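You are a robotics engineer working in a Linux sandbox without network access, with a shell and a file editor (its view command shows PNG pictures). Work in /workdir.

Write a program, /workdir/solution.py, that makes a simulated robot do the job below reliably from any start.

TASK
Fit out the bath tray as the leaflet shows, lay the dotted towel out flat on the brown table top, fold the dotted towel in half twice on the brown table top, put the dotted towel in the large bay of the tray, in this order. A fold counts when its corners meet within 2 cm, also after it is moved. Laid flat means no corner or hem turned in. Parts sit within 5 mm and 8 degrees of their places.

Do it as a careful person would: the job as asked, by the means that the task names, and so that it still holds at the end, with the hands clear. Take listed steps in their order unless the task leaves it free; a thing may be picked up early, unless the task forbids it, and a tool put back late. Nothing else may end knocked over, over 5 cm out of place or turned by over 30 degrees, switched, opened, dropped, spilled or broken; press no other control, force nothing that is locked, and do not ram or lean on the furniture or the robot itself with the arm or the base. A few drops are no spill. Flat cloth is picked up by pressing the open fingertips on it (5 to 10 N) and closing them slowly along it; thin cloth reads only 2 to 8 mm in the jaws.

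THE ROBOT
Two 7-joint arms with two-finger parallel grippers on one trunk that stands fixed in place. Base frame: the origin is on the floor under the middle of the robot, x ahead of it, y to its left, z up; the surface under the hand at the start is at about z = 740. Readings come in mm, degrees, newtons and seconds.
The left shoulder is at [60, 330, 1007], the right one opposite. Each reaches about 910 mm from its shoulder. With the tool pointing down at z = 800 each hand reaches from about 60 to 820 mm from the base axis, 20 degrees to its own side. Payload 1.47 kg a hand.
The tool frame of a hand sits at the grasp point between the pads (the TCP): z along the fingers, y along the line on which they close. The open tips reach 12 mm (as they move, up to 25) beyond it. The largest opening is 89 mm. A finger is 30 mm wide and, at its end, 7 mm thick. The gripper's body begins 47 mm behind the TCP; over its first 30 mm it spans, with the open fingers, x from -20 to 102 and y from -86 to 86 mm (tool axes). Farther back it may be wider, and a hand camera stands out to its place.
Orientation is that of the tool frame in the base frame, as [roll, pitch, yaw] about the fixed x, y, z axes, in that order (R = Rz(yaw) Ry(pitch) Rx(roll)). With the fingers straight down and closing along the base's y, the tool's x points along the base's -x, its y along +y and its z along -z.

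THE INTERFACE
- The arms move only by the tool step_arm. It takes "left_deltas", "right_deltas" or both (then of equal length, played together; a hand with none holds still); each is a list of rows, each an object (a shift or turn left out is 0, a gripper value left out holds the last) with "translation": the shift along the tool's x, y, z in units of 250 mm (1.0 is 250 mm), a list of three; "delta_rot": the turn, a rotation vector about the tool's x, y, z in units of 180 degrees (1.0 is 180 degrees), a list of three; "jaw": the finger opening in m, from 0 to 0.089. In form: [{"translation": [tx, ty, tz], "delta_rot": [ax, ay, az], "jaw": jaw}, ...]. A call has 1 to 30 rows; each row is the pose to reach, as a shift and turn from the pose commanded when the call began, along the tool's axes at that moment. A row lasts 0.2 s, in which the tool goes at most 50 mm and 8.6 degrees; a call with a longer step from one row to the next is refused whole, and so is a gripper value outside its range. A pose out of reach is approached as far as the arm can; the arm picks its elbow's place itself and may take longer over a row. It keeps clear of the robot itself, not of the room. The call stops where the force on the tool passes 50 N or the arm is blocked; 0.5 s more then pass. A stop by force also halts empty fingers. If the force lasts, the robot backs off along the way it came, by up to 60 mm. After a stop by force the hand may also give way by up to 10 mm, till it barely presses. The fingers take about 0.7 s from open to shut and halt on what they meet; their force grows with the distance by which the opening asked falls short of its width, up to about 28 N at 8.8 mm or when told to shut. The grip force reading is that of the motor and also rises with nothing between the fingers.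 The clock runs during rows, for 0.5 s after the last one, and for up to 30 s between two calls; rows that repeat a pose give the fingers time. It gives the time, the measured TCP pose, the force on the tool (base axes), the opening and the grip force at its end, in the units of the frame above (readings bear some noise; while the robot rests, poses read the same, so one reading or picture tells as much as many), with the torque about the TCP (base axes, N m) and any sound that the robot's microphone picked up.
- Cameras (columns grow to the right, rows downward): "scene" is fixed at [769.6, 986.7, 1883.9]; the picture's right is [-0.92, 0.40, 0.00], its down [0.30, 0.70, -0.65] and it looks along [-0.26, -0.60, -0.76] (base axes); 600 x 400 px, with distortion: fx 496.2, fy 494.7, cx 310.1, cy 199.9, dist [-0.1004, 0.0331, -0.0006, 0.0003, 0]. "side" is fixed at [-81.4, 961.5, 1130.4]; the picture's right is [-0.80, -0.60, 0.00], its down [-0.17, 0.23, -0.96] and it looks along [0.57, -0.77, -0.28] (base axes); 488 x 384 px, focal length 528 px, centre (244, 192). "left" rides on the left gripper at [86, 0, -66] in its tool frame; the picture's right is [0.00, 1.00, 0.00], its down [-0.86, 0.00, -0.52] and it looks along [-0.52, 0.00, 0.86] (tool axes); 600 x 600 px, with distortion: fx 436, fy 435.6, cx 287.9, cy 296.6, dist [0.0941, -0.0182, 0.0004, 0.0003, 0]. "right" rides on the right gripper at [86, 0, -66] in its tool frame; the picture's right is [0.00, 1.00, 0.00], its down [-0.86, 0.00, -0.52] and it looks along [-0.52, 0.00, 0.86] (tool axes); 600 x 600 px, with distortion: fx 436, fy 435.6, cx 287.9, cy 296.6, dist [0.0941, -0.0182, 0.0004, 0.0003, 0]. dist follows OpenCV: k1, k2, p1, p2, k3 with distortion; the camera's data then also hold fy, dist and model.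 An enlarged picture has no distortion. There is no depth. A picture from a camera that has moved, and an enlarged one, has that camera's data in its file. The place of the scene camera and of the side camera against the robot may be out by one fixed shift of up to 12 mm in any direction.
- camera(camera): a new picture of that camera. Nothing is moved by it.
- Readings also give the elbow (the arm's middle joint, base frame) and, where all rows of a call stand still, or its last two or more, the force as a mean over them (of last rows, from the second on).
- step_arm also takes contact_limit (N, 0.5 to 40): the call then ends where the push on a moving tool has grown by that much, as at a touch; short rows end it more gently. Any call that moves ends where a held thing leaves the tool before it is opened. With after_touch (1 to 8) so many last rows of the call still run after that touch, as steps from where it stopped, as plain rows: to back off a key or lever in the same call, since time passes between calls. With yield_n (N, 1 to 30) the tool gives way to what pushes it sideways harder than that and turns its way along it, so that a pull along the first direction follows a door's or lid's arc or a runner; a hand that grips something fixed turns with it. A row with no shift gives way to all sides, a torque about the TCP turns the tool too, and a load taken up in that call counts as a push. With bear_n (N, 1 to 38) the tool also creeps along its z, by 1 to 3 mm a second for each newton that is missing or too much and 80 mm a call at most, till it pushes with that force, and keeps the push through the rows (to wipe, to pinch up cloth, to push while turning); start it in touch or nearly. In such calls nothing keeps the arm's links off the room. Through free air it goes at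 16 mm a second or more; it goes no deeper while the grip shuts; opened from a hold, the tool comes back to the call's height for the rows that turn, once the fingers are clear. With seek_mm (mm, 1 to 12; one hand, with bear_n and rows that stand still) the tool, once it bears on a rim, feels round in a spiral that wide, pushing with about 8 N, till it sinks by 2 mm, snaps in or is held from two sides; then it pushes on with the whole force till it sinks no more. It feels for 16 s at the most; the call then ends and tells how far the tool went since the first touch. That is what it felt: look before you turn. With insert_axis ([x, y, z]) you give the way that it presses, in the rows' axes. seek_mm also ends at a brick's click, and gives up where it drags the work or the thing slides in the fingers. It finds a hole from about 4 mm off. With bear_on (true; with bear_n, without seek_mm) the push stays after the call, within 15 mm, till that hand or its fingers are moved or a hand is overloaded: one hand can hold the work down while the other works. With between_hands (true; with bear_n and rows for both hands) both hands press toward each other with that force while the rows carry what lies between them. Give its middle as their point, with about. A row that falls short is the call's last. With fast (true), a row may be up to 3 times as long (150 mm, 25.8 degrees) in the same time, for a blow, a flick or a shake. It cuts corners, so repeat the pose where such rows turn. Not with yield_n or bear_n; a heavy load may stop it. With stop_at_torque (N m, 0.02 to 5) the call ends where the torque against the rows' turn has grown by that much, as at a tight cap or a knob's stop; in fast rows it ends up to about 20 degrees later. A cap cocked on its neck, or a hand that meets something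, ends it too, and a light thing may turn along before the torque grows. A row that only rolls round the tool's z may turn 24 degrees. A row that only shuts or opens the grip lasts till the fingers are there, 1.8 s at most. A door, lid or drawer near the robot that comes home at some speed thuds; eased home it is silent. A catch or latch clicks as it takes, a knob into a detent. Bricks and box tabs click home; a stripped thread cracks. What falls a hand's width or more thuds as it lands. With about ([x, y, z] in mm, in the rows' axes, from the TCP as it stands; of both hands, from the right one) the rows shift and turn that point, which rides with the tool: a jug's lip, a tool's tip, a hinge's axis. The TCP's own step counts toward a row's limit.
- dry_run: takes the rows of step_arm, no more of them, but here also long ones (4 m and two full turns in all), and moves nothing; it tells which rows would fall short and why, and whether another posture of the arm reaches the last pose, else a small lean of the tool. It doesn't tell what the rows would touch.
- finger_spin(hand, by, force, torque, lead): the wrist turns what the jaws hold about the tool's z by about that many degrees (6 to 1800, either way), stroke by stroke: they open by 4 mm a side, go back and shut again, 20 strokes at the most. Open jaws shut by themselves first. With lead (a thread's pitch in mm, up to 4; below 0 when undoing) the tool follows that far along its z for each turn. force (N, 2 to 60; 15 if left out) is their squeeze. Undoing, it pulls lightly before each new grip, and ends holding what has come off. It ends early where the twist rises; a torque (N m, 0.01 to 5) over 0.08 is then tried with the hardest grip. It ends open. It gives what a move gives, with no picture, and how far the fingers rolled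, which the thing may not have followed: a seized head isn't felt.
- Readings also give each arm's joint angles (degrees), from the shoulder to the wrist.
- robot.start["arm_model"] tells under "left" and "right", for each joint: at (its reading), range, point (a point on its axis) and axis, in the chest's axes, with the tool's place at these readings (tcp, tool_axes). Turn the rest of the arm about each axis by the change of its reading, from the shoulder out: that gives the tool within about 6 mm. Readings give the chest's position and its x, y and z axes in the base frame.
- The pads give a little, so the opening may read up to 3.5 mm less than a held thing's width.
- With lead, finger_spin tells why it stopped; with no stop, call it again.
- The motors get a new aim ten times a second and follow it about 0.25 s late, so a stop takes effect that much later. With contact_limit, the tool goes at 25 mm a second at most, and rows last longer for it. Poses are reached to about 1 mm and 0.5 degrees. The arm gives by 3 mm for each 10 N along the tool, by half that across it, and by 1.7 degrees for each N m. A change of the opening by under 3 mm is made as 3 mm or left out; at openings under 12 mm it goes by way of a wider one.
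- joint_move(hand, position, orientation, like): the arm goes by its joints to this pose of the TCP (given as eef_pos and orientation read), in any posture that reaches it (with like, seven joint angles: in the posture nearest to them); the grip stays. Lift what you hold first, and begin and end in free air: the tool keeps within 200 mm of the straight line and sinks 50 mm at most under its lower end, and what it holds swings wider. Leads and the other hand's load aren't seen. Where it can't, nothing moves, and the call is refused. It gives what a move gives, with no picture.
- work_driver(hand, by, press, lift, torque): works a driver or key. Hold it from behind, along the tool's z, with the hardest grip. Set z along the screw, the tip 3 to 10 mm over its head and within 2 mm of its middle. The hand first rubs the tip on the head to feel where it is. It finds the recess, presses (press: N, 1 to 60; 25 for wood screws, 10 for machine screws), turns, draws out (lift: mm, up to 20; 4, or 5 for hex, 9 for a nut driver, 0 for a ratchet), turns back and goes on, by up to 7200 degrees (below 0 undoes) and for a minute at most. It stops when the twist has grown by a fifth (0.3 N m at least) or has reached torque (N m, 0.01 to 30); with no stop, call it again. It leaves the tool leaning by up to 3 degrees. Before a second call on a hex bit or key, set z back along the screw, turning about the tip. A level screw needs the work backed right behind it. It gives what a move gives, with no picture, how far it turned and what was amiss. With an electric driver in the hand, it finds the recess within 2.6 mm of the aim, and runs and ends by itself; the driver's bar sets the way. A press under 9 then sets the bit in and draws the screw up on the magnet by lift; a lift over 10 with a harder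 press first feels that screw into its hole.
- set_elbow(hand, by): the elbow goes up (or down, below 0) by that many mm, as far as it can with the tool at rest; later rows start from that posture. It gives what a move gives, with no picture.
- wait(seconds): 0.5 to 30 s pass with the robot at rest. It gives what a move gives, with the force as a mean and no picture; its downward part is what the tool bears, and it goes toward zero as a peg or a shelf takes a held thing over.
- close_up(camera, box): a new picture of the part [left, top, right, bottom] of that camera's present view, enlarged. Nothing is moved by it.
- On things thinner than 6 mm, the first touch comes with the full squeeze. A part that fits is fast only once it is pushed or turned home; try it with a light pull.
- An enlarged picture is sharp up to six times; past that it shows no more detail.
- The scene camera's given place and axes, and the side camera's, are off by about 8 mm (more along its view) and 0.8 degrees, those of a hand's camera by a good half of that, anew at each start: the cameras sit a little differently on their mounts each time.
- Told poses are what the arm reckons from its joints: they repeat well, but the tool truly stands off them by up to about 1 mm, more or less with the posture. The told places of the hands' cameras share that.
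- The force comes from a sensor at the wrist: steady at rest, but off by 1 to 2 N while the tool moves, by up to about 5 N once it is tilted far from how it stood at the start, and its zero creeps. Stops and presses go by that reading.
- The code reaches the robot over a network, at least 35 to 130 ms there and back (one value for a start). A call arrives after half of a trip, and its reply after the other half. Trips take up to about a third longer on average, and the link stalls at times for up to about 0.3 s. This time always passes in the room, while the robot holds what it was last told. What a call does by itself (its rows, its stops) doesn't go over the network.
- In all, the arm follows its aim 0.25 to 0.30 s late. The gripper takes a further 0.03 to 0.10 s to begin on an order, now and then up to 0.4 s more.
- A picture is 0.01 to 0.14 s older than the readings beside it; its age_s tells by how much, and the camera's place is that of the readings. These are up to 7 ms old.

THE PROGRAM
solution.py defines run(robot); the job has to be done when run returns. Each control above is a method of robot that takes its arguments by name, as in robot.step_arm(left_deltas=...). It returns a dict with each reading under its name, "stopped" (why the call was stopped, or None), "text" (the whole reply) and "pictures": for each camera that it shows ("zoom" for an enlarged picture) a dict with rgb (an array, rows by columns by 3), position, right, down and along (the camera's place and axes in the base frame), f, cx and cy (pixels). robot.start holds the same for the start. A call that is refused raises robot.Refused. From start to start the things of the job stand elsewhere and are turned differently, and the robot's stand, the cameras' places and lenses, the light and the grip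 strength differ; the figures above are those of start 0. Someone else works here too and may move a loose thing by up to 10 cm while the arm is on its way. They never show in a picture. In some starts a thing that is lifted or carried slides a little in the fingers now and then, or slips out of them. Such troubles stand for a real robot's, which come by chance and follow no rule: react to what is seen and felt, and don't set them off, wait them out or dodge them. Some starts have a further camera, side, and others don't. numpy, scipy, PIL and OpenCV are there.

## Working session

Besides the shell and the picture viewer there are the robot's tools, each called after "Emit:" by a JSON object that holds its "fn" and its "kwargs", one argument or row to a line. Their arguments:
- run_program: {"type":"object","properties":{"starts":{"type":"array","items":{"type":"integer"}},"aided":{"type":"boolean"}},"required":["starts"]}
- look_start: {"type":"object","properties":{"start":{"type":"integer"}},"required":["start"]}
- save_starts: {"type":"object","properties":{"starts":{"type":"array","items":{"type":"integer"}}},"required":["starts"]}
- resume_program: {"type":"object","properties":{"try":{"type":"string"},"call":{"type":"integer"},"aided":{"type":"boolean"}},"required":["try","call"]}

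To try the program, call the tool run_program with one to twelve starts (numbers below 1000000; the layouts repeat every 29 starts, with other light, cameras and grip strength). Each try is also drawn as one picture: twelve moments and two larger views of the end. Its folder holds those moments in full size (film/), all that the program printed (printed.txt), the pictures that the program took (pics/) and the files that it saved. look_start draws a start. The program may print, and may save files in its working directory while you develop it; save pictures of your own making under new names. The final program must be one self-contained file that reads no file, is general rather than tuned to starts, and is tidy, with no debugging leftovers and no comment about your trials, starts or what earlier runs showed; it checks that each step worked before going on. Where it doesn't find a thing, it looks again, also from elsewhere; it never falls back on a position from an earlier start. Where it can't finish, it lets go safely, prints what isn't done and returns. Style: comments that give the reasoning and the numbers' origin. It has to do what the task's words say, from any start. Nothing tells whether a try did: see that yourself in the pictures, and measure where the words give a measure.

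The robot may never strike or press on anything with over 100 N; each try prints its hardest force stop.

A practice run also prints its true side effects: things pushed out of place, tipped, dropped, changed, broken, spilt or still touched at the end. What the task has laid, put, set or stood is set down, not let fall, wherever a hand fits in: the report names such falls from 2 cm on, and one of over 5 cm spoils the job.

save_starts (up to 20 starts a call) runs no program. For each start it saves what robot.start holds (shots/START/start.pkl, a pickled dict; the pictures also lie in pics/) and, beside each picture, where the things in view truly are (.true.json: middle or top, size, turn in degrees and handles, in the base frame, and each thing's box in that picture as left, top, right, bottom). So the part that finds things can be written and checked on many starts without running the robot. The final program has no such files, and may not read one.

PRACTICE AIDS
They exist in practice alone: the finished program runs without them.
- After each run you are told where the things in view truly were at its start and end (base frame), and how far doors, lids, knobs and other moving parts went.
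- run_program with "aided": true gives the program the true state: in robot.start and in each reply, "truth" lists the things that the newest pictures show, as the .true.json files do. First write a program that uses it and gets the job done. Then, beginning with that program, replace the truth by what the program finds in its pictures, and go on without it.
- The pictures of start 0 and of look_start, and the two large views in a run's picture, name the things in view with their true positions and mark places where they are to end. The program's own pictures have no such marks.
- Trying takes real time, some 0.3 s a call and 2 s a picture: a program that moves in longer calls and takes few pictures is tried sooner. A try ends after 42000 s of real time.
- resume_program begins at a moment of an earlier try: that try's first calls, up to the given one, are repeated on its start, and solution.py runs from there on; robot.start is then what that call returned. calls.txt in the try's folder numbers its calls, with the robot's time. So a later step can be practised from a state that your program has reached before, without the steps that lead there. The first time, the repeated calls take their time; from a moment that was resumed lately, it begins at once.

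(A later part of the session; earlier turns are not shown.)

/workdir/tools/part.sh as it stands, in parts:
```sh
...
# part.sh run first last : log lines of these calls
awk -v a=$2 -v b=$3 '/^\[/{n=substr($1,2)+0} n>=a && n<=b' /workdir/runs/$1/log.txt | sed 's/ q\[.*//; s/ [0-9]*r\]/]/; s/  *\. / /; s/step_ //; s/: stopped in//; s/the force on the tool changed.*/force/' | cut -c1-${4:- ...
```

Emit:
{"fn": "run_program", "kwargs": {
  "starts": [174,176,177,183,184,190,198,200,204,207,220,224],
  "aided": true
}}

```text
start 174: the program ran to its end; ended at 1971 s after 813 calls; force stops 0; side effects: none; picture: runs/036_start174/film.png
truly, at the start (base frame, mm): bottle stand middle [387.0, 312.0, 765.0], turned 120.0 degrees; small shampoo bottle middle [572.0, 503.0, 785.0], turned -98.0 degrees; small conditioner bottle middle [422.0, 605.0, 785.0], turned 71.0 degrees; small body wash bottle middle [437.0, 496.0, 785.0], turned 69.0 degrees; blue soap dish middle [529.0, 281.0, 765.0], turned 45.0 degrees; yuzu soap middle [503.0, 422.0, 753.0], turned 2.0 degrees; dotted towel middle [505.0, 148.0, 762.0], its own corners [[503.0, 128.0, 741.0], [618.0, 114.0, 748.0], [429.0, 98.0, 772.0], [340.0, 139.0, 741.0]], 22% lying open; brown table top top [640.0, 50.0, 740.0], turned -90.0 degrees; large bay of the tray top [475.0, -280.0, 746.0], turned -90.0 degrees; cypress bath tray middle [475.0, -250.0, 761.0], turned -90.0 degrees; leaflet middle [765.0, -68.0, 873.0], turned -94.0 degrees
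truly, at the end (base frame, mm): bottle stand middle [451.0, -143.0, 771.0], turned 90.0 degrees; small shampoo bottle middle [572.0, 503.0, 785.0], turned -98.0 degrees; small conditioner bottle middle [422.0, 605.0, 785.0], turned 71.0 degrees; small body wash bottle middle [437.0, 496.0, 785.0], turned 69.0 degrees; blue soap dish middle [526.0, 273.0, 765.0], turned 41.0 degrees; yuzu soap middle [503.0, 422.0, 753.0], turned 2.0 degrees; dotted towel middle [479.0, 175.0, 750.0], its own corners [[614.0, 361.0, 746.0], [357.0, 390.0, 741.0], [305.0, -11.0, 741.0], [621.0, -27.0, 748.0]], 90% lying open; brown table top top [640.0, 50.0, 740.0], turned -90.0 degrees; large bay of the tray top [475.0, -280.0, 746.0], turned -90.0 degrees; cypress bath tray middle [475.0, -250.0, 761.0], turned -90.0 degrees

start 176: the program ran to its end; ended at 2107 s after 1074 calls; force stops 0; side effects: none; picture: runs/036_start176/film.png
truly, at the start (base frame, mm): bottle stand middle [430.0, 383.0, 765.0], turned 119.0 degrees; small shampoo bottle middle [240.0, 450.0, 785.0], turned 43.0 degrees; small conditioner bottle middle [472.0, 263.0, 785.0], turned 93.0 degrees; small body wash bottle middle [322.0, 480.0, 785.0], turned 105.0 degrees; blue soap dish middle [708.0, 456.0, 765.0], turned -17.0 degrees; yuzu soap middle [423.0, 525.0, 753.0], turned -126.0 degrees; dotted towel middle [379.0, 52.0, 763.0], its own corners [[408.0, 62.0, 741.0], [503.0, 31.0, 752.0], [308.0, -28.0, 781.0], [230.0, 4.0, 741.0]], 23% lying open; brown table top top [540.0, 50.0, 740.0], turned -90.0 degrees; large bay of the tray top [375.0, -280.0, 746.0], turned -90.0 degrees; cypress bath tray middle [375.0, -250.0, 761.0], turned -90.0 degrees; leaflet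 middle [717.0, 99.0, 873.0], turned -87.0 degrees
truly, at the end (base frame, mm): bottle stand middle [424.0, -144.0, 771.0], turned 90.0 degrees; small shampoo bottle middle [472.0, -145.0, 791.0], turned -2.0 degrees; small conditioner bottle middle [425.0, -145.0, 791.0], turned 44.0 degrees; small body wash bottle middle [376.0, -143.0, 791.0], turned 76.0 degrees; blue soap dish middle [299.0, -145.0, 771.0], turned 90.0 degrees; yuzu soap middle [298.0, -144.0, 801.0], turned -90.0 degrees; dotted towel middle [404.0, 147.0, 744.0], its own corners [[312.0, -86.0, 741.0], [496.0, 24.0, 752.0], [532.0, 367.0, 742.0], [225.0, 301.0, 760.0]], 84% lying open; brown table top top [540.0, 50.0, 740.0], turned -90.0 degrees; large bay of the tray top [378.0, -282.0, 746.0], turned -90.0 degrees; cypress bath tray middle [378.0, -252.0, 761.0], turned -90.0 degrees

start 177: the program ran to its end; ended at 4387 s after 2017 calls; force stops 0; side effects: bt rack on the floor; tenugui on the floor; bt dish broken; picture: runs/036_start177/film.png
truly, at the start (base frame, mm): bottle stand middle [371.0, 367.0, 765.0], turned 0.0 degrees; small shampoo bottle middle [577.0, 270.0, 785.0], turned 5.0 degrees; small conditioner bottle middle [598.0, 370.0, 785.0], turned 101.0 degrees; small body wash bottle middle [439.0, 326.0, 785.0], turned 166.0 degrees; blue soap dish middle [579.0, 184.0, 765.0], turned 110.0 degrees; yuzu soap middle [670.0, 406.0, 753.0], turned 116.0 degrees; dotted towel middle [523.0, -21.0, 762.0], its own corners [[533.0, -8.0, 741.0], [640.0, -30.0, 746.0], [456.0, -50.0, 767.0], [397.0, -94.0, 741.0]], 21% lying open; brown table top top [690.0, -50.0, 740.0], turned -90.0 degrees; large bay of the tray top [525.0, -380.0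, 746.0], turned -90.0 degrees; cypress bath tray middle [525.0, -350.0, 761.0], turned -90.0 degrees
truly, at the end (base frame, mm): bottle stand middle [767.0, -253.0, 25.0], turned 135.0 degrees; small shampoo bottle middle [577.0, 270.0, 785.0], turned 5.0 degrees; small conditioner bottle middle [598.0, 370.0, 785.0], turned 101.0 degrees; small body wash bottle middle [444.0, 331.0, 785.0], turned 164.0 degrees; blue soap dish middle [-7775.0, 2493.0, -59993.0], turned 98.0 degrees; yuzu soap middle [670.0, 406.0, 753.0], turned 116.0 degrees; dotted towel middle [342.0, 423.0, 13.0], its own corners [[230.0, 472.0, 1.0], [380.0, 465.0, 3.0], [332.0, 397.0, 1.0], [303.0, 324.0, 1.0]], 26% lying open; brown table top top [690.0, -50.0, 740.0], turned -90.0 degrees; large bay of the tray top [525.0, -380.0, 746.0], turned -90.0 degrees; cypress bath tray middle [525.0, -350.0, 761.0], turned -90.0 degrees

start 183: the program ran to its end; ended at 864 s after 426 calls; force stops 0; side effects: none; picture: runs/036_start183/film.png
truly, at the start (base frame, mm): bottle stand middle [690.0, 336.0, 765.0], turned -25.0 degrees; small shampoo bottle middle [536.0, 220.0, 785.0], turned 102.0 degrees; small conditioner bottle middle [474.0, 430.0, 785.0], turned 16.0 degrees; small body wash bottle middle [469.0, 172.0, 785.0], turned 85.0 degrees; blue soap dish middle [733.0, 496.0, 765.0], turned 137.0 degrees; yuzu soap middle [599.0, 505.0, 753.0], turned 58.0 degrees; dotted towel middle [604.0, 110.0, 760.0], its own corners [[617.0, 116.0, 741.0], [714.0, 52.0, 746.0], [512.0, 114.0, 765.0], [446.0, 110.0, 741.0]], 22% lying open; brown table top top [740.0, 0.0, 740.0], turned -90.0 degrees; large bay of the tray top [575.0, -330.0, 746.0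], turned -90.0 degrees; cypress bath tray middle [575.0, -300.0, 761.0], turned -90.0 degrees; leaflet middle [836.0, -131.0, 873.0], turned -95.0 degrees
truly, at the end (base frame, mm): bottle stand middle [622.0, -192.0, 771.0], turned -90.0 degrees; small shampoo bottle middle [669.0, -193.0, 791.0], turned 102.0 degrees; small conditioner bottle middle [621.0, -193.0, 791.0], turned 4.0 degrees; small body wash bottle middle [574.0, -193.0, 791.0], turned 58.0 degrees; blue soap dish middle [496.0, -192.0, 771.0], turned -90.0 degrees; yuzu soap middle [496.0, -192.0, 801.0], turned 89.0 degrees; dotted towel middle [564.0, -320.0, 751.0], its own corners [[512.0, -239.0, 747.0], [509.0, -263.0, 747.0], [491.0, -249.0, 747.0], [453.0, -260.0, 757.0]], 27% lying open; brown table top top [740.0, 0.0, 740.0], turned -90.0 degrees; large bay of the tray top [575.0, -330.0, 746.0], turned -90.0 degrees; cypress bath tray middle [575.0, -300.0, 761.0], turned -90.0 degrees; leaflet middle [836.0, -131.0, 873.0], turned -95.0 degrees

start 184: the program ran to its end; ended at 2557 s after 1266 calls; force stops 1, the hardest at 50 N; side effects: none; picture: runs/036_start184/film.png
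truly, at the start (base frame, mm): bottle stand middle [406.0, 431.0, 765.0], turned 99.0 degrees; small shampoo bottle middle [357.0, 284.0, 785.0], turned -132.0 degrees; small conditioner bottle middle [367.0, 171.0, 785.0], turned 108.0 degrees; small body wash bottle middle [614.0, 226.0, 785.0], turned 38.0 degrees; blue soap dish middle [747.0, 184.0, 765.0], turned -18.0 degrees; yuzu soap middle [534.0, 188.0, 753.0], turned -9.0 degrees; dotted towel middle [429.0, -46.0, 762.0], its own corners [[433.0, -50.0, 741.0], [547.0, -91.0, 749.0], [334.0, -64.0, 766.0], [267.0, -65.0, 741.0]], 23% lying open; brown table top top [590.0, -100.0, 740.0], turned -90.0 degrees; large bay of the tray top [425.0, -430.0, 746.0], turned -90.0 degrees; cypress bath tray middle [425.0, -400.0, 761.0], turned -90.0 degrees; leaflet middle [713.0, -130.0, 873.0], turned -87.0 degrees; folded blue t-shirt middle [422.0, 975.0, 771.0], turned -89.0 degrees; folded blue t-shirt middle [425.0, 980.0, 750.0], turned -91.0 degrees
truly, at the end (base frame, mm): bottle stand middle [484.0, -318.0, 771.0], turned 81.0 degrees; small shampoo bottle middle [560.0, -240.0, 756.0], turned 27.0 degrees; small conditioner bottle middle [485.0, -317.0, 791.0], turned 36.0 degrees; small body wash bottle middle [436.0, -311.0, 791.0], turned 17.0 degrees; blue soap dish middle [361.0, -297.0, 771.0], turned -99.0 degrees; yuzu soap middle [362.0, -298.0, 801.0], turned -99.0 degrees; dotted towel middle [384.0, -445.0, 752.0], its own corners [[319.0, -357.0, 752.0], [312.0, -359.0, 753.0], [307.0, -359.0, 756.0], [306.0, -360.0, 750.0]], 24% lying open; brown table top top [590.0, -100.0, 740.0], turned -90.0 degrees; large bay of the tray top [416.0, -446.0, 746.0], turned -99.0 degrees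; cypress bath tray middle [421.0, -416.0, 761.0], turned -99.0 degrees

start 190: the program ran to its end; ended at 1457 s after 754 calls; force stops 1, the hardest at 56 N; side effects: none; picture: runs/036_start190/film.png
truly, at the start (base frame, mm): bottle stand middle [327.0, 305.0, 765.0], turned -35.0 degrees; small shampoo bottle middle [482.0, 505.0, 785.0], turned 42.0 degrees; small conditioner bottle middle [515.0, 155.0, 785.0], turned -93.0 degrees; small body wash bottle middle [699.0, 339.0, 785.0], turned -128.0 degrees; blue soap dish middle [723.0, 251.0, 765.0], turned -112.0 degrees; yuzu soap middle [686.0, 495.0, 753.0], turned 144.0 degrees; dotted towel middle [451.0, 15.0, 762.0], its own corners [[486.0, 4.0, 744.0], [555.0, -59.0, 754.0], [359.0, 4.0, 756.0], [300.0, 47.0, 741.0]], 22% lying open; brown table top top [590.0, 0.0, 740.0], turned -90.0 degrees; large bay of the tray top [425.0, -330.0, 746.0], turned -90.0 degrees; cypress bath tray middle [425.0, -300.0, 761.0], turned -90.0 degrees; leaflet middle [707.0, -90.0, 873.0], turned -80.0 degrees
truly, at the end (base frame, mm): bottle stand middle [472.0, -192.0, 771.0], turned -90.0 degrees; small shampoo bottle middle [520.0, -192.0, 791.0], turned 8.0 degrees; small conditioner bottle middle [472.0, -191.0, 791.0], turned -120.0 degrees; small body wash bottle middle [425.0, -192.0, 791.0], turned -173.0 degrees; blue soap dish middle [346.0, -192.0, 771.0], turned 90.0 degrees; yuzu soap middle [347.0, -192.0, 801.0], turned 89.0 degrees; dotted towel middle [465.0, -249.0, 780.0], its own corners [[459.0, -137.0, 742.0], [447.0, -141.0, 771.0], [318.0, -258.0, 747.0], [462.0, -268.0, 755.0]], 30% lying open; brown table top top [590.0, 0.0, 740.0], turned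 -90.0 degrees; large bay of the tray top [425.0, -330.0, 746.0], turned -90.0 degrees; cypress bath tray middle [425.0, -300.0, 761.0], turned -90.0 degrees

start 198: the program ran to its end; ended at 1058 s after 513 calls; force stops 0; side effects: none; picture: runs/036_start198/film.png
truly, at the start (base frame, mm): bottle stand middle [533.0, 400.0, 765.0], turned 122.0 degrees; small shampoo bottle middle [861.0, 359.0, 785.0], turned -18.0 degrees; small conditioner bottle middle [664.0, 378.0, 785.0], turned -130.0 degrees; small body wash bottle middle [695.0, 509.0, 785.0], turned 144.0 degrees; blue soap dish middle [818.0, 466.0, 765.0], turned 9.0 degrees; yuzu soap middle [636.0, 228.0, 753.0], turned 20.0 degrees; dotted towel middle [575.0, 48.0, 759.0], its own corners [[601.0, 48.0, 741.0], [673.0, -36.0, 752.0], [469.0, 57.0, 748.0], [416.0, 105.0, 741.0]], 25% lying open; brown table top top [740.0, 0.0, 740.0], turned -90.0 degrees; large bay of the tray top [575.0, -330.0, 746.0], turned -90.0 degrees; cypress bath tray middle [575.0, -300.0, 761.0], turned -90.0 degrees
truly, at the end (base frame, mm): bottle stand middle [621.0, -191.0, 771.0], turned 90.0 degrees; small shampoo bottle middle [669.0, -191.0, 791.0], turned -31.0 degrees; small conditioner bottle middle [621.0, -191.0, 791.0], turned -144.0 degrees; small body wash bottle middle [574.0, -192.0, 791.0], turned 133.0 degrees; blue soap dish middle [496.0, -191.0, 771.0], turned -90.0 degrees; yuzu soap middle [495.0, -191.0, 801.0], turned 89.0 degrees; dotted towel middle [548.0, -325.0, 752.0], its own corners [[459.0, -260.0, 748.0], [459.0, -261.0, 749.0], [456.0, -253.0, 747.0], [453.0, -255.0, 765.0]], 24% lying open; brown table top top [740.0, 0.0, 740.0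], turned -90.0 degrees; large bay of the tray top [575.0, -330.0, 746.0], turned -90.0 degrees; cypress bath tray middle [575.0, -300.0, 761.0], turned -90.0 degrees

start 200: the program ran to its end; ended at 1061 s after 502 calls; force stops 0; side effects: none; picture: runs/036_start200/film.png
truly, at the start (base frame, mm): bottle stand middle [401.0, 242.0, 765.0], turned -117.0 degrees; small shampoo bottle middle [460.0, 375.0, 785.0], turned 163.0 degrees; small conditioner bottle middle [631.0, 419.0, 785.0], turned 152.0 degrees; small body wash bottle middle [619.0, 313.0, 785.0], turned 110.0 degrees; blue soap dish middle [450.0, 474.0, 765.0], turned -14.0 degrees; yuzu soap middle [536.0, 279.0, 753.0], turned 129.0 degrees; dotted towel middle [477.0, 4.0, 762.0], its own corners [[489.0, 9.0, 741.0], [602.0, -14.0, 752.0], [402.0, -54.0, 767.0], [342.0, -68.0, 741.0]], 21% lying open; brown table top top [640.0, -50.0, 740.0], turned -90.0 degrees; large bay of the tray top [475.0, -380.0, 746.0], turned -90.0 degrees; cypress bath tray middle [475.0, -350.0, 761.0], turned -90.0 degrees
truly, at the end (base frame, mm): bottle stand middle [523.0, -242.0, 771.0], turned -90.0 degrees; small shampoo bottle middle [570.0, -242.0, 791.0], turned 115.0 degrees; small conditioner bottle middle [522.0, -242.0, 791.0], turned 109.0 degrees; small body wash bottle middle [475.0, -241.0, 791.0], turned 61.0 degrees; blue soap dish middle [397.0, -242.0, 771.0], turned 89.0 degrees; yuzu soap middle [398.0, -243.0, 801.0], turned 89.0 degrees; dotted towel middle [486.0, -374.0, 751.0], its own corners [[385.0, -297.0, 757.0], [387.0, -300.0, 755.0], [385.0, -309.0, 747.0], [395.0, -297.0, 747.0]], 26% lying open; brown table top top [640.0,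 -50.0, 740.0], turned -90.0 degrees; large bay of the tray top [475.0, -380.0, 746.0], turned -90.0 degrees; cypress bath tray middle [475.0, -350.0, 761.0], turned -90.0 degrees

start 204: the program ran to its end; ended at 1034 s after 505 calls; force stops 0; side effects: none; picture: runs/036_start204/film.png
truly, at the start (base frame, mm): bottle stand middle [475.0, 253.0, 765.0], turned -165.0 degrees; small shampoo bottle middle [657.0, 261.0, 785.0], turned -13.0 degrees; small conditioner bottle middle [738.0, 443.0, 785.0], turned 142.0 degrees; small body wash bottle middle [469.0, 501.0, 785.0], turned 176.0 degrees; blue soap dish middle [559.0, 431.0, 765.0], turned 43.0 degrees; yuzu soap middle [603.0, 196.0, 753.0], turned -68.0 degrees; dotted towel middle [545.0, 60.0, 765.0], its own corners [[557.0, 73.0, 741.0], [678.0, 45.0, 750.0], [455.0, 60.0, 768.0], [382.0, 30.0, 742.0]], 22% lying open; brown table top top [690.0, 0.0, 740.0], turned -90.0 degrees; large bay of the tray top [525.0, -330.0, 746.0], turned -90.0 degrees; cypress bath tray middle [525.0, -300.0, 761.0], turned -90.0 degrees
truly, at the end (base frame, mm): bottle stand middle [567.0, -191.0, 771.0], turned -89.0 degrees; small shampoo bottle middle [615.0, -190.0, 791.0], turned -49.0 degrees; small conditioner bottle middle [566.0, -190.0, 791.0], turned 97.0 degrees; small body wash bottle middle [520.0, -191.0, 791.0], turned 124.0 degrees; blue soap dish middle [442.0, -191.0, 771.0], turned -90.0 degrees; yuzu soap middle [443.0, -192.0, 801.0], turned -91.0 degrees; dotted towel middle [538.0, -329.0, 750.0], its own corners [[434.0, -252.0, 747.0], [434.0, -267.0, 757.0], [453.0, -246.0, 749.0], [449.0, -251.0, 752.0]], 27% lying open; brown table top top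 [690.0, 0.0, 740.0], turned -90.0 degrees; large bay of the tray top [521.0, -329.0, 746.0], turned -90.0 degrees; cypress bath tray middle [520.0, -299.0, 761.0], turned -90.0 degrees

start 207: the program ran to its end; ended at 816 s after 405 calls; force stops 0; side effects: none; picture: runs/036_start207/film.png
truly, at the start (base frame, mm): bottle stand middle [465.0, 158.0, 765.0], turned 16.0 degrees; small shampoo bottle middle [661.0, 404.0, 785.0], turned -16.0 degrees; small conditioner bottle middle [546.0, 96.0, 785.0], turned -80.0 degrees; small body wash bottle middle [483.0, 293.0, 785.0], turned -110.0 degrees; blue soap dish middle [656.0, 152.0, 765.0], turned 83.0 degrees; yuzu soap middle [650.0, 247.0, 753.0], turned 53.0 degrees; dotted towel middle [608.0, -66.0, 762.0], its own corners [[630.0, -52.0, 741.0], [735.0, -116.0, 747.0], [554.0, -17.0, 769.0], [448.0, -56.0, 741.0]], 20% lying open; brown table top top [740.0, -100.0, 740.0], turned -90.0 degrees; large bay of the tray top [575.0, -430.0, 746.0], turned -90.0 degrees; cypress bath tray middle [575.0, -400.0, 761.0], turned -90.0 degrees; folded blue t-shirt middle [572.0, 975.0, 771.0], turned -89.0 degrees; folded blue t-shirt middle [575.0, 980.0, 750.0], turned -91.0 degrees
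truly, at the end (base frame, mm): bottle stand middle [622.0, -292.0, 771.0], turned -90.0 degrees; small shampoo bottle middle [670.0, -292.0, 791.0], turned -62.0 degrees; small conditioner bottle middle [622.0, -292.0, 791.0], turned -124.0 degrees; small body wash bottle middle [574.0, -292.0, 791.0], turned -153.0 degrees; blue soap dish middle [496.0, -291.0, 771.0], turned 90.0 degrees; yuzu soap middle [497.0, -291.0, 801.0], turned 89.0 degrees; dotted towel middle [579.0, -430.0, 755.0], its own corners [[672.0, -486.0, 747.0], [516.0, -360.0, 747.0], [475.0, -337.0, 747.0], [469.0, -343.0, 756.0]], 26% lying open; brown table top top [740.0, -100.0, 740.0], turned -90.0 degrees; large bay of the tray top [575.0, -430.0, 746.0], turned -90.0 degrees; cypress bath tray middle [575.0, -400.0, 761.0], turned -90.0 degrees

start 220: the program ran to its end; ended at 2268 s after 1047 calls; force stops 0; side effects: none; picture: runs/036_start220/film.png
truly, at the start (base frame, mm): bottle stand middle [513.0, 156.0, 765.0], turned 82.0 degrees; small shampoo bottle middle [758.0, 296.0, 785.0], turned 21.0 degrees; small conditioner bottle middle [657.0, 393.0, 785.0], turned 85.0 degrees; small body wash bottle middle [694.0, 173.0, 785.0], turned 105.0 degrees; blue soap dish middle [686.0, 270.0, 765.0], turned 168.0 degrees; yuzu soap middle [882.0, 335.0, 753.0], turned -49.0 degrees; dotted towel middle [602.0, 6.0, 762.0], its own corners [[626.0, 10.0, 741.0], [705.0, -62.0, 746.0], [528.0, 41.0, 759.0], [441.0, 28.0, 741.0]], 21% lying open; brown table top top [740.0, -50.0, 740.0], turned -90.0 degrees; large bay of the tray top [575.0, -380.0, 746.0], turned -90.0 degrees; cypress bath tray middle [575.0, -350.0, 761.0], turned -90.0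 degrees
truly, at the end (base frame, mm): bottle stand middle [623.0, -243.0, 771.0], turned 90.0 degrees; small shampoo bottle middle [670.0, -243.0, 791.0], turned 4.0 degrees; small conditioner bottle middle [623.0, -242.0, 791.0], turned 71.0 degrees; small body wash bottle middle [576.0, -242.0, 791.0], turned 93.0 degrees; blue soap dish middle [497.0, -241.0, 771.0], turned 90.0 degrees; yuzu soap middle [497.0, -242.0, 801.0], turned -90.0 degrees; dotted towel middle [624.0, 116.0, 744.0], its own corners [[701.0, 329.0, 769.0], [458.0, 238.0, 748.0], [597.0, -136.0, 741.0], [589.0, -10.0, 746.0]], 63% lying open; brown table top top [740.0, -50.0, 740.0], turned -90.0 degrees; large bay of the tray top [575.0, -380.0, 746.0], turned -90.0 degrees; cypress bath tray middle [575.0, -350.0, 761.0], turned -90.0 degrees

start 224: the program ran to its end; ended at 1722 s after 810 calls; force stops 0; side effects: none; picture: runs/036_start224/film.png
truly, at the start (base frame, mm): bottle stand middle [484.0, 80.0, 765.0], turned -175.0 degrees; small shampoo bottle middle [597.0, 446.0, 785.0], turned 161.0 degrees; small conditioner bottle middle [593.0, 334.0, 785.0], turned 106.0 degrees; small body wash bottle middle [463.0, 275.0, 785.0], turned -165.0 degrees; blue soap dish middle [790.0, 138.0, 765.0], turned 160.0 degrees; yuzu soap middle [623.0, 179.0, 753.0], turned 59.0 degrees; dotted towel middle [593.0, -70.0, 760.0], its own corners [[623.0, -70.0, 741.0], [693.0, -141.0, 749.0], [520.0, -51.0, 752.0], [427.0, -26.0, 741.0]], 25% lying open; brown table top top [740.0, -150.0, 740.0], turned -90.0 degrees; large bay of the tray top [575.0, -480.0, 746.0], turned -90.0 degrees; folded blue t-shirt middle [572.0, 925.0, 771.0], turned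 -89.0 degrees; folded blue t-shirt middle [575.0, 930.0, 750.0], turned -91.0 degrees; cypress bath tray middle [575.0, -450.0, 761.0], turned -90.0 degrees
truly, at the end (base frame, mm): bottle stand middle [622.0, -340.0, 771.0], turned 90.0 degrees; small shampoo bottle middle [670.0, -339.0, 791.0], turned 117.0 degrees; small conditioner bottle middle [622.0, -339.0, 791.0], turned 63.0 degrees; small body wash bottle middle [574.0, -339.0, 791.0], turned 152.0 degrees; blue soap dish middle [497.0, -340.0, 771.0], turned 89.0 degrees; yuzu soap middle [497.0, -341.0, 801.0], turned 89.0 degrees; dotted towel middle [576.0, -462.0, 750.0], its own corners [[501.0, -375.0, 749.0], [487.0, -392.0, 747.0], [477.0, -377.0, 748.0], [479.0, -383.0, 765.0]], 27% lying open; brown table top top [740.0, -150.0, 740.0], turned -90.0 degrees; large bay of the tray top [575.0, -479.0, 746.0], turned -90.0 degrees; cypress bath tray middle [575.0, -449.0, 761.0], turned -90.0 degrees
```

```bash
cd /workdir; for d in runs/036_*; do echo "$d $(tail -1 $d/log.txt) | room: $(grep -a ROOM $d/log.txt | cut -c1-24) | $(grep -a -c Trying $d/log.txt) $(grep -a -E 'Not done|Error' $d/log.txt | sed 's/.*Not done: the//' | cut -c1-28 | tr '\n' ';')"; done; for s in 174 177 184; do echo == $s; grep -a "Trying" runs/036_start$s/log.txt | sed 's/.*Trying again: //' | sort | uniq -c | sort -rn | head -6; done
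```

```text
runs/036_start174 [813 1971s 5133r] END | room: [103 401s 772r] ROOM [62 | 18  bottle stand is not in its ; green bottle is not in its ; white bottle is not in its ; orange bottle is not in its; soap dish is not in its pla; soap is not in its place.; towel does not lie folded i;
runs/036_start176 [1074 2107s 5626r] END | room: [224 453s 603r] ROOM [53 | 3  towel does not lie folded i;
runs/036_start177 [2017 4387s 4844r] END | room: [719 2201s 2654r] ROOM [ | 61  bottle stand is not in its ; green bottle is not in its ; white bottle is not in its ; orange bottle is not in its; soap dish is not in its pla; soap is not in its place.; towel does not lie folded i;
runs/036_start183 [426 864s 1694r] END | room: [197 387s 555r] ROOM [71 | 0 
runs/036_start184 [1266 2557s 5167r] END | room: [614 1231s 1336r] ROOM [ | 16  orange bottle is not in its;
runs/036_start190 [754 1457s 2723r] END | room: [210 400s 543r] ROOM [59 | 34  towel does not lie folded i;
runs/036_start198 [513 1058s 2293r] END | room: [210 428s 590r] ROOM [73 | 1 
runs/036_start200 [502 1061s 1960r] END | room: [279 581s 725r] ROOM [62 | 2 
runs/036_start204 [505 1034s 1742r] END | room: [295 575s 708r] ROOM [67 | 4 
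runs/036_start207 [405 816s 1619r] END | room: [182 346s 495r] ROOM [72 | 0 
runs/036_start220 [1047 2268s 5872r] END | room: [214 437s 582r] ROOM [72 | 4  towel does not lie folded i;
runs/036_start224 [810 1722s 4419r] END | room: [196 376s 525r] ROOM [73 | 0 
== 174
     10 no hand can take the soap dish where it stands.
      8 no hand can take the bottle stand where it stands.
== 177
     41 the towel was not found.
      8 the soap dish was not found.
      8 the bottle stand was not found.
      1 the towel offers no place to take it by.
      1 the towel is no longer where it was.
      1 the soap dish is no longer where it was.
== 184
      9 the orange bottle was not found.
      3 the towel has moved.
      1 the soap dish has moved between the fingers.
      1 the move was stopped: stopped in row 6 (right hand): the held thing left the tool; the commanded pose is now the measured one.
      1 the move was stopped: stopped in row 27 (right hand): the held thing left the tool; the commanded pose is now the measured one.
      1 the move was stopped: stopped in row 18 (right hand): the force on the tool passed its limit at 50 N (the readings are from after the stop); the commanded pose is now the measured one.
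```

```bash
cd /workdir && for s in 174 177; do echo == $s; sed -n '/surveyed/,$p' runs/036_start$s/log.txt | grep -a -v "confirm" | head -42 | sed 's/ F\[/ F[/; s/ q\[.*//; s/ [0-9]*r\]/]/' | cut -c1-170; done
```

```text
== 174
[29 61s] surveyed {left:[5.2,0.9,0.8,0.3,0.0,-0.2],right:[-1.2,-3.0,3.2,-0.0,-0.0,0.3]} edge 292.0 leaflet [[650.4,-274.3],[683.6,148.3]] 
      <tray [474.5,-249.5,761.0] y-0.1 t0.0 s-1.00> true[475.0,-250.0,761.0] y0.0 t0 
      <soap [502.8,422.6,753.0] y-88.7 t0.0 s-1.00> true[503.0,422.0,753.0] y92.0 t0 
      <soap dish [529.2,280.6,765.0] y-45.5 t0.0 s-1.00> true[529.0,281.0,765.0] y135.0 t0 
      <green bottle [437.3,496.9,785.0] y0.0 t0.0 s-1.00> true[437.0,496.0,785.0] y159.0 t0 
      <orange bottle [571.8,503.4,785.0] y0.0 t0.0 s-1.00> true[572.0,503.0,785.0] y-8.0 t0 
      <white bottle [422.3,605.3,785.0] y0.0 t0.0 s-1.00> true[422.0,605.0,785.0] y161.0 t0 
      <bottle stand [386.9,312.3,765.0] y29.8 t0.0 s-1.00> true[387.0,312.0,765.0] y210.0 t0
[29 61s] > pick left <bottle stand [386.9,312.3,765.0] y29.8 t0.0 s-1.00> [386.9,312.3,781.3,209.8,0.0,-0.0]
[30 78s]   . step_ r7 [381.2,-389.4,1020.3,-200.1,-0.2,-0.2] F[0.0,0.3,-0.2] w88.9 g0
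[31 82s]   . step_ l9 [387.8,312.7,875.1,210.0,0.2,-0.1] F[-0.2,0.2,-0.3] w88.9 g0
[32 82s]   look left view12
[32 82s]   recheck True <bottle stand [387.4,312.3,765.0] y29.9 t0.0 s0.77> true[387.0,312.0,765.0] y210.0 t0
[33 84s]   . step_ l1 [387.1,311.8,875.4,210.0,0.2,-0.1] F[-0.3,0.2,-0.3] w81.9 g0
[34 84s]   . step_ l2 [387.2,312.4,821.9,209.9,-0.4,-0.1] F[-0.1,0.1,0.1] w81.9 g0
[35 87s]   . step_ l9 [387.6,312.8,782.0,209.9,-0.0,0.2] F[0.1,0.2,-0.2] w81.9 g0
[36 87s]   look left view13
[36 87s]   recheck True <bottle stand [387.1,311.9,765.0] y29.7 t0.0 s0.85> true[387.0,312.0,765.0] y210.0 t0
[37 89s]   . step_ l1 [387.4,312.8,782.0,209.9,-0.0,0.2] F[-0.1,-0.4,1.0] w51.5 g28
[38 90s]   . step_ l1 [387.1,313.1,803.9,209.8,0.1,0.3] F[0.2,0.3,-0.6] w51.5 g28
[38 90s]   . load off [0.1,0.1,-0.1] tilt 0
[38 90s] > set_down left <bottle stand [547.0,-15.0,765.0] y0.0 t0.0 s-1.00>
[39 95s]   . step_ l15 [547.6,-16.0,804.6,180.1,0.2,0.1] F[0.0,-0.5,-0.3] w51.5 g28
[39 95s]   . load off [-0.4,0.0,-0.4] tilt 0
[40 97s]   . step_ l10 [547.6,-14.4,781.9,180.1,0.2,0.2] F[0.8,0.8,1.6] w51.5 g28
[40 97s]   . load off [-0.4,-0.3,-0.1] tilt 0
[40 97s]   lowered to 1.9
[41 98s]   . step_ l1 [546.9,-14.5,780.0,180.1,0.2,0.2] F[0.2,-0.2,-0.6] w67.1 g0
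[41 98s]   . load off [0.3,-0.4,-2.0] tilt 0
[42 100s]   . step_ l5 [547.1,-14.2,874.8,180.1,0.2,0.2] F[0.0,-0.1,-0.6] w67.1 g0
[42 100s] > pick right <bottle stand [547.0,-15.0,765.0] y0.0 t0.0 s-1.00> [547.0,-15.0,789.3,-180.0,0.0,0.0]
[43 104s]   . step_ l16 [356.3,640.4,1020.5,261.9,-0.3,0.1] F[0.1,-0.1,-0.4] w88.9 g0
[44 108s]   . step_ r10 [546.5,-16.7,876.2,-180.1,0.1,0.2] F[-0.3,0.0,-0.4] w88.9 g0
[45 108s]   look right view14
[45 108s]   recheck True <bottle stand [546.1,-14.1,765.0] y0.0 t0.0 s0.74> true[547.0,-14.0,765.0] y180.0 t0
[46 110s]   . step_ r1 [545.8,-14.5,876.1,-180.1,0.2,0.2] F[-0.2,0.2,-0.4] w81.9 g0
[47 111s]   . step_ r2 [545.9,-14.0,830.0,-179.6,-0.1,-0.0] F[0.3,0.2,0.1] w81.9 g0
[48 113s]   . step_ r9 [546.7,-14.8,789.3,-180.0,-0.1,0.0] F[0.1,0.4,0.0] w81.9 g0
[49 113s]   look right view15
[49 113s]   recheck False <bottle stand [546.1,-14.1,765.0] y0.0 t0.0 s0.74> true[475.0,-17.0,765.0] y179.0 t0
[50 116s]   . step_ r1 [546.6,-14.8,789.3,-180.1,-0.1,0.0] F[0.1,-0.1,0.1] w51.9 g27
[51 117s]   . step_ r1 [546.1,-14.9,811.7,-180.1,-0.0,-0.1] F[0.1,0.1,-0.3] w51.9 g27
== 177
[28 62s] surveyed {left:[-4.9,-4.6,-9.3,0.5,-0.3,-0.0],right:[-1.2,4.1,2.1,0.5,0.4,-0.1]} edge 202.0 leaflet [[760.2,-386.4],[693.8,32.4]] 
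      <tray [525.2,-350.3,761.0] y-0.3 t0.0 s-1.00> true[525.0,-350.0,761.0] y0.0 t0 
      <soap [670.3,404.8,753.0] y25.4 t0.0 s-1.00> true[670.0,406.0,753.0] y206.0 t0 
      <soap dish [578.5,182.9,765.0] y20.3 t0.0 s-1.00> true[579.0,184.0,765.0] y200.0 t0 
      <green bottle [439.1,326.2,785.0] y0.0 t0.0 s-1.00> true[439.0,326.0,785.0] y256.0 t0 
      <orange bottle [577.1,268.8,785.0] y0.0 t0.0 s-1.00> true[577.0,270.0,785.0] y95.0 t0 
      <white bottle [598.6,369.8,785.0] y0.0 t0.0 s-1.00> true[598.0,370.0,785.0] y191.0 t0 
      <bottle stand [370.9,366.8,765.0] y-90.4 t0.0 s-1.00> true[371.0,367.0,765.0] y90.0 t0
[28 62s] > pick left <bottle stand [370.9,366.8,765.0] y-90.4 t0.0 s-1.00> [371.0,390.8,781.3,89.6,0.0,-0.0]
[29 79s]   . step_ r7 [380.3,-489.5,1020.0,-215.9,-0.3,-0.2] F[0.0,-0.1,-0.4] w88.8 g0
[30 84s]   . step_ l19 [371.3,390.7,875.7,89.5,-0.1,0.0] F[0.1,-0.2,-0.2] w88.8 g0
[31 84s]   look left view12
[31 84s]   recheck True <bottle stand [370.6,366.8,765.0] y-90.5 t0.0 s0.78> true[371.0,367.0,765.0] y90.0 t0
[32 85s]   . step_ l1 [371.3,391.2,875.3,89.6,-0.1,-0.1] F[0.1,0.0,0.1] w81.8 g0
[33 86s]   . step_ l2 [371.4,390.8,822.3,89.7,-0.1,0.0] F[0.5,0.2,0.0] w81.8 g0
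[34 88s]   . step_ l9 [370.5,390.5,781.2,89.6,0.1,0.1] F[0.4,-0.2,0.0] w81.8 g0
[35 88s]   look left view13
[35 88s]   recheck True <bottle stand [370.3,367.3,765.0] y-90.7 t0.0 s0.83> true[371.0,367.0,765.0] y90.0 t0
[36 90s]   . step_ l1 [370.5,390.4,781.5,89.6,0.2,0.1] F[0.0,-0.4,0.3] w51.5 g28
[37 91s]   . step_ l1 [370.5,390.7,803.3,89.6,0.1,0.1] F[0.0,-0.1,-0.5] w51.5 g27
[37 91s]   . load off [0.1,0.4,-0.2] tilt 0
[37 91s] > set_down left <bottle stand [315.0,15.0,765.0] y0.0 t0.0 s-1.00>
[38 94s]   . step_ l14 [290.2,14.4,803.2,179.8,0.0,0.2] F[0.6,0.1,-0.8] w51.5 g28
[38 94s]   . load off [0.2,-0.6,-0.3] tilt 0
[39 97s]   . step_ l9 [291.7,15.7,780.6,179.7,0.3,0.2] F[0.2,-0.3,2.0] w51.5 g28
[39 97s]   . load off [0.6,-0.4,0.3] tilt 0
[39 97s]   lowered to 1.1
[40 98s]   . step_ l1 [291.7,15.6,779.6,180.2,-0.1,0.4] F[0.5,-0.1,0.0] w67.3 g0
[40 98s]   . load off [542.3,168.4,668.0] tilt 39
[41 100s]   . step_ l5 [291.8,15.8,875.2,180.2,-0.1,0.4] F[0.4,-0.1,-0.1] w67.3 g0
[41 100s] > pick right <bottle stand [315.0,15.0,765.0] y0.0 t0.0 s-1.00> [315.0,15.0,789.3,-180.0,0.0,0.0]
[42 103s]   . step_ l14 [263.9,541.1,1018.3,279.9,-0.3,-0.4] F[0.4,0.1,0.1] w88.8 g0
[43 107s]   . step_ r12 [315.0,14.1,875.3,-180.3,0.2,0.2] F[0.1,0.0,-0.3] w88.8 g0
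[44 107s]   look right view14
[44 107s]   recheck False <bottle stand [315.0,15.0,765.0] y0.0 t0.0 s-1.00> true[767.0,-253.0,25.0] y225.0 t180
[44 107s] Trying again: the bottle stand is no longer where it was.
[44 107s] > recover
[45 111s]   . step_ r10 [598.1,-288.6,980.1,-194.4,-0.1,0.0] F[0.0,-0.6,-0.3] w88.8 g0
[46 111s]   look right view15
[46 111s]   recheck True <tray [525.2,-350.3,761.0] y-0.3 t0.0 s-1.00> true[525.0,-350.0,761.0] y0.0 t0
[46 111s] > examine bottle stand [315.0,15.0,765.0]
[47 114s]   . step_ r7 [379.6,-489.4,1019.6,-225.5,0.1,0.1] F[0.2,0.1,-0.4] w88.8 g0
```

```bash
cd /workdir && sed -n '/^\[51 /,$p' runs/036_start174/log.txt | head -48 | sed 's/ q\[.*//; s/ [0-9]*r\]/]/' | grep -v "confirm.*s0\.[0-3]" | cut -c1-170;  sed -n '/^def find_table_edge/,/^def /p' src/d_scene.py; cat tools/vs.py; grep -a -h "recheck False" -B3 runs/03[56]*/log.txt | grep -a -E "recheck False" | wc -l
```

```text
[51 117s]   . step_ r1 [546.1,-14.9,811.7,-180.1,-0.0,-0.1] F[0.1,0.1,-0.3] w51.9 g27
[51 117s]   . load off [-71.6,1.2,0.4] tilt 0
[51 117s] > insert <bottle stand [521.8,-141.6,771.0] y-0.1 t0.0 s-1.00> tray
[52 119s]   . step_ r8 [512.2,-206.5,860.6,-180.2,-0.3,-0.1] F[-0.2,0.2,-0.3] w51.9 g28
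[52 119s]   . load off [-71.6,0.7,-0.3] tilt 0
[53 119s]   look right view16
[53 119s]   confirm view16 <tray [474.7,-249.4,761.0] y-0.1 t0.0 s1.28> shift [0.2,0.1,-0.0] true[475.0,-250.0,761.0] y0.0 t0
[54 121s]   . step_ r2 [523.2,-141.2,850.4,-180.1,0.0,0.1] F[0.2,0.0,-0.5] w51.9 g27
[54 121s]   . load off [-71.7,1.0,0.1] tilt 0
[55 126s]   . step_ r18 [521.9,-141.8,804.8,-180.1,0.0,0.1] F[-0.1,0.2,-0.7] w51.9 g28
[55 126s]   . load off [-71.4,0.4,-0.5] tilt 0
[55 126s]   lowered to -0.5
[56 126s]   . step_ r1 [521.8,-141.8,804.8,-180.1,0.0,0.1] F[0.0,0.5,0.3] w67.9 g0
[56 126s]   . load off [-70.3,1.4,9.5] tilt 0
[57 128s]   . step_ r4 [521.7,-141.2,875.4,-180.1,0.0,0.2] F[0.3,-0.3,-0.6] w67.9 g0
[58 129s]   . step_ r3 [545.5,-190.8,977.7,-195.0,-0.0,-0.0] F[0.0,-0.1,-0.2] w88.9 g0
[59 129s]   look right view17
[59 129s]   confirm view17 <tray [474.6,-249.7,761.0] y-0.1 t0.0 s1.30> shift [0.1,-0.2,0.0] true[475.0,-250.0,761.0] y0.0 t0
[59 129s]   recheck True <tray [474.5,-249.5,761.0] y-0.1 t0.0 s-1.00> true[475.0,-250.0,761.0] y0.0 t0
[59 129s]   confirm view17 <bottle stand [531.8,-144.7,771.0] y-1.1 t0.0 s0.48> shift [9.9,-3.2,0.0] true[451.0,-143.0,771.0] y180.0 t0
[60 132s]   . step_ r7 [511.9,-232.0,979.0,-245.0,-0.0,-0.2] F[0.2,0.4,-0.1] w88.9 g0
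[61 132s]   look right view18
[61 132s]   confirm view18 <tray [474.3,-249.2,761.0] y-0.1 t0.0 s1.24> shift [-0.2,0.3,0.0] true[475.0,-250.0,761.0] y0.0 t0
[61 132s]   recheck True <tray [474.5,-249.5,761.0] y-0.1 t0.0 s-1.00> true[475.0,-250.0,761.0] y0.0 t0
[61 132s] NOT SEATED <bottle stand [521.8,-141.6,771.0] y-0.1 t0.0 s-1.00> true[451.0,-143.0,771.0] y180.0 t0
[62 136s]   . step_ r7 [546.5,-190.8,979.4,-195.1,0.2,0.0] F[0.0,0.4,0.2] w88.9 g0
[63 136s]   look right view19
[63 136s]   confirm view19 <tray [474.4,-249.4,761.0] y-0.1 t0.0 s1.02> shift [-0.1,0.1,0.0] true[475.0,-250.0,761.0] y0.0 t0
[63 136s]   recheck True <tray [474.5,-249.5,761.0] y-0.1 t0.0 s-1.00> true[475.0,-250.0,761.0] y0.0 t0
[63 136s]   confirm view19 <bottle stand [531.8,-144.8,771.0] y-0.8 t0.0 s0.49> shift [9.9,-3.2,0.0] true[451.0,-143.0,771.0] y180.0 t0
[64 139s]   . step_ r7 [511.1,-232.4,978.1,-245.0,-0.1,-0.0] F[-0.4,0.2,0.4] w88.9 g0
[65 139s]   look right view20
[65 139s]   confirm view20 <tray [474.2,-249.2,761.0] y-0.0 t0.0 s1.25> shift [-0.3,0.3,0.0] true[475.0,-250.0,761.0] y0.0 t0
[65 139s]   recheck True <tray [474.5,-249.5,761.0] y-0.1 t0.0 s-1.00> true[475.0,-250.0,761.0] y0.0 t0
[65 139s] NOT SEATED <bottle stand [521.8,-141.6,771.0] y-0.1 t0.0 s-1.00> true[451.0,-143.0,771.0] y180.0 t0
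[65 139s] > examine bottle stand [521.8,-141.6,771.0]
[66 146s]   . step_ r30 [451.6,-118.4,960.1,-17.6,0.0,0.0] F[-0.1,0.3,-0.1] w88.9 g0
[67 146s]   look right view21
[68 149s]   . step_ r10 [519.5,-68.5,959.9,-88.1,-0.5,0.1] F[-0.1,0.0,-0.3] w88.9 g0
[69 149s]   look right view22
[70 152s]   . step_ r11 [593.5,-125.9,959.7,-167.9,0.2,-0.2] F[0.0,0.5,-0.3] w88.9 g0
def find_table_edge(views, farthest):
    """x of the table's near edge: the last long, straight edge across, short of `farthest`."""
    votes, seen = 0, 0
    for view in views:
        plan = Plan(view, (120, -480), (farthest, 480), TABLE, 2)
        votes = votes + cv2.dilate(plan.edge_field()[..., 0], disc(1)).sum(0)
        seen = seen + plan.seen.sum(0)
    votes = votes / np.maximum(seen, 100)
    if votes.max() < 0.2:
        return None
    return plan.xy[0, np.flatnonzero(votes > 0.65 * votes.max())[-1], 0]
#!/usr/bin/env python3
"""vs.py cols w run n n n [run n n ...] : raw hand views"""
exec(open('/workdir/tools/vload.py').read())
os.system("rm -f /tmp/v/a.png"); ims=[]; a,b=(int(k) for k in os.environ.get('CROP','60,500').split(','))
for t in sys.argv[3:]:
    if 'start' in t: d=t; continue
    v=view_of(d,int(t)); im=v.rgb.astype(np.uint8)[a:b,300-(b-a)//2:300+(b-a)//2].copy(); cv2.putText(im,f'{d[9:]} v{t} {v.s["hand"][0]}',(5,20),0,.6,(0,255,0),2); ims.append(im)
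tile(ims,int(sys.argv[1]),'/tmp/v/a.png',int(sys.argv[2]))
7
```

```bash
cd /workdir && CROP=0,600 python3 tools/vs.py 4 380 036_start177 0 1 2 3 4 5 036_start174 14 15
```

```text
(no output)
```

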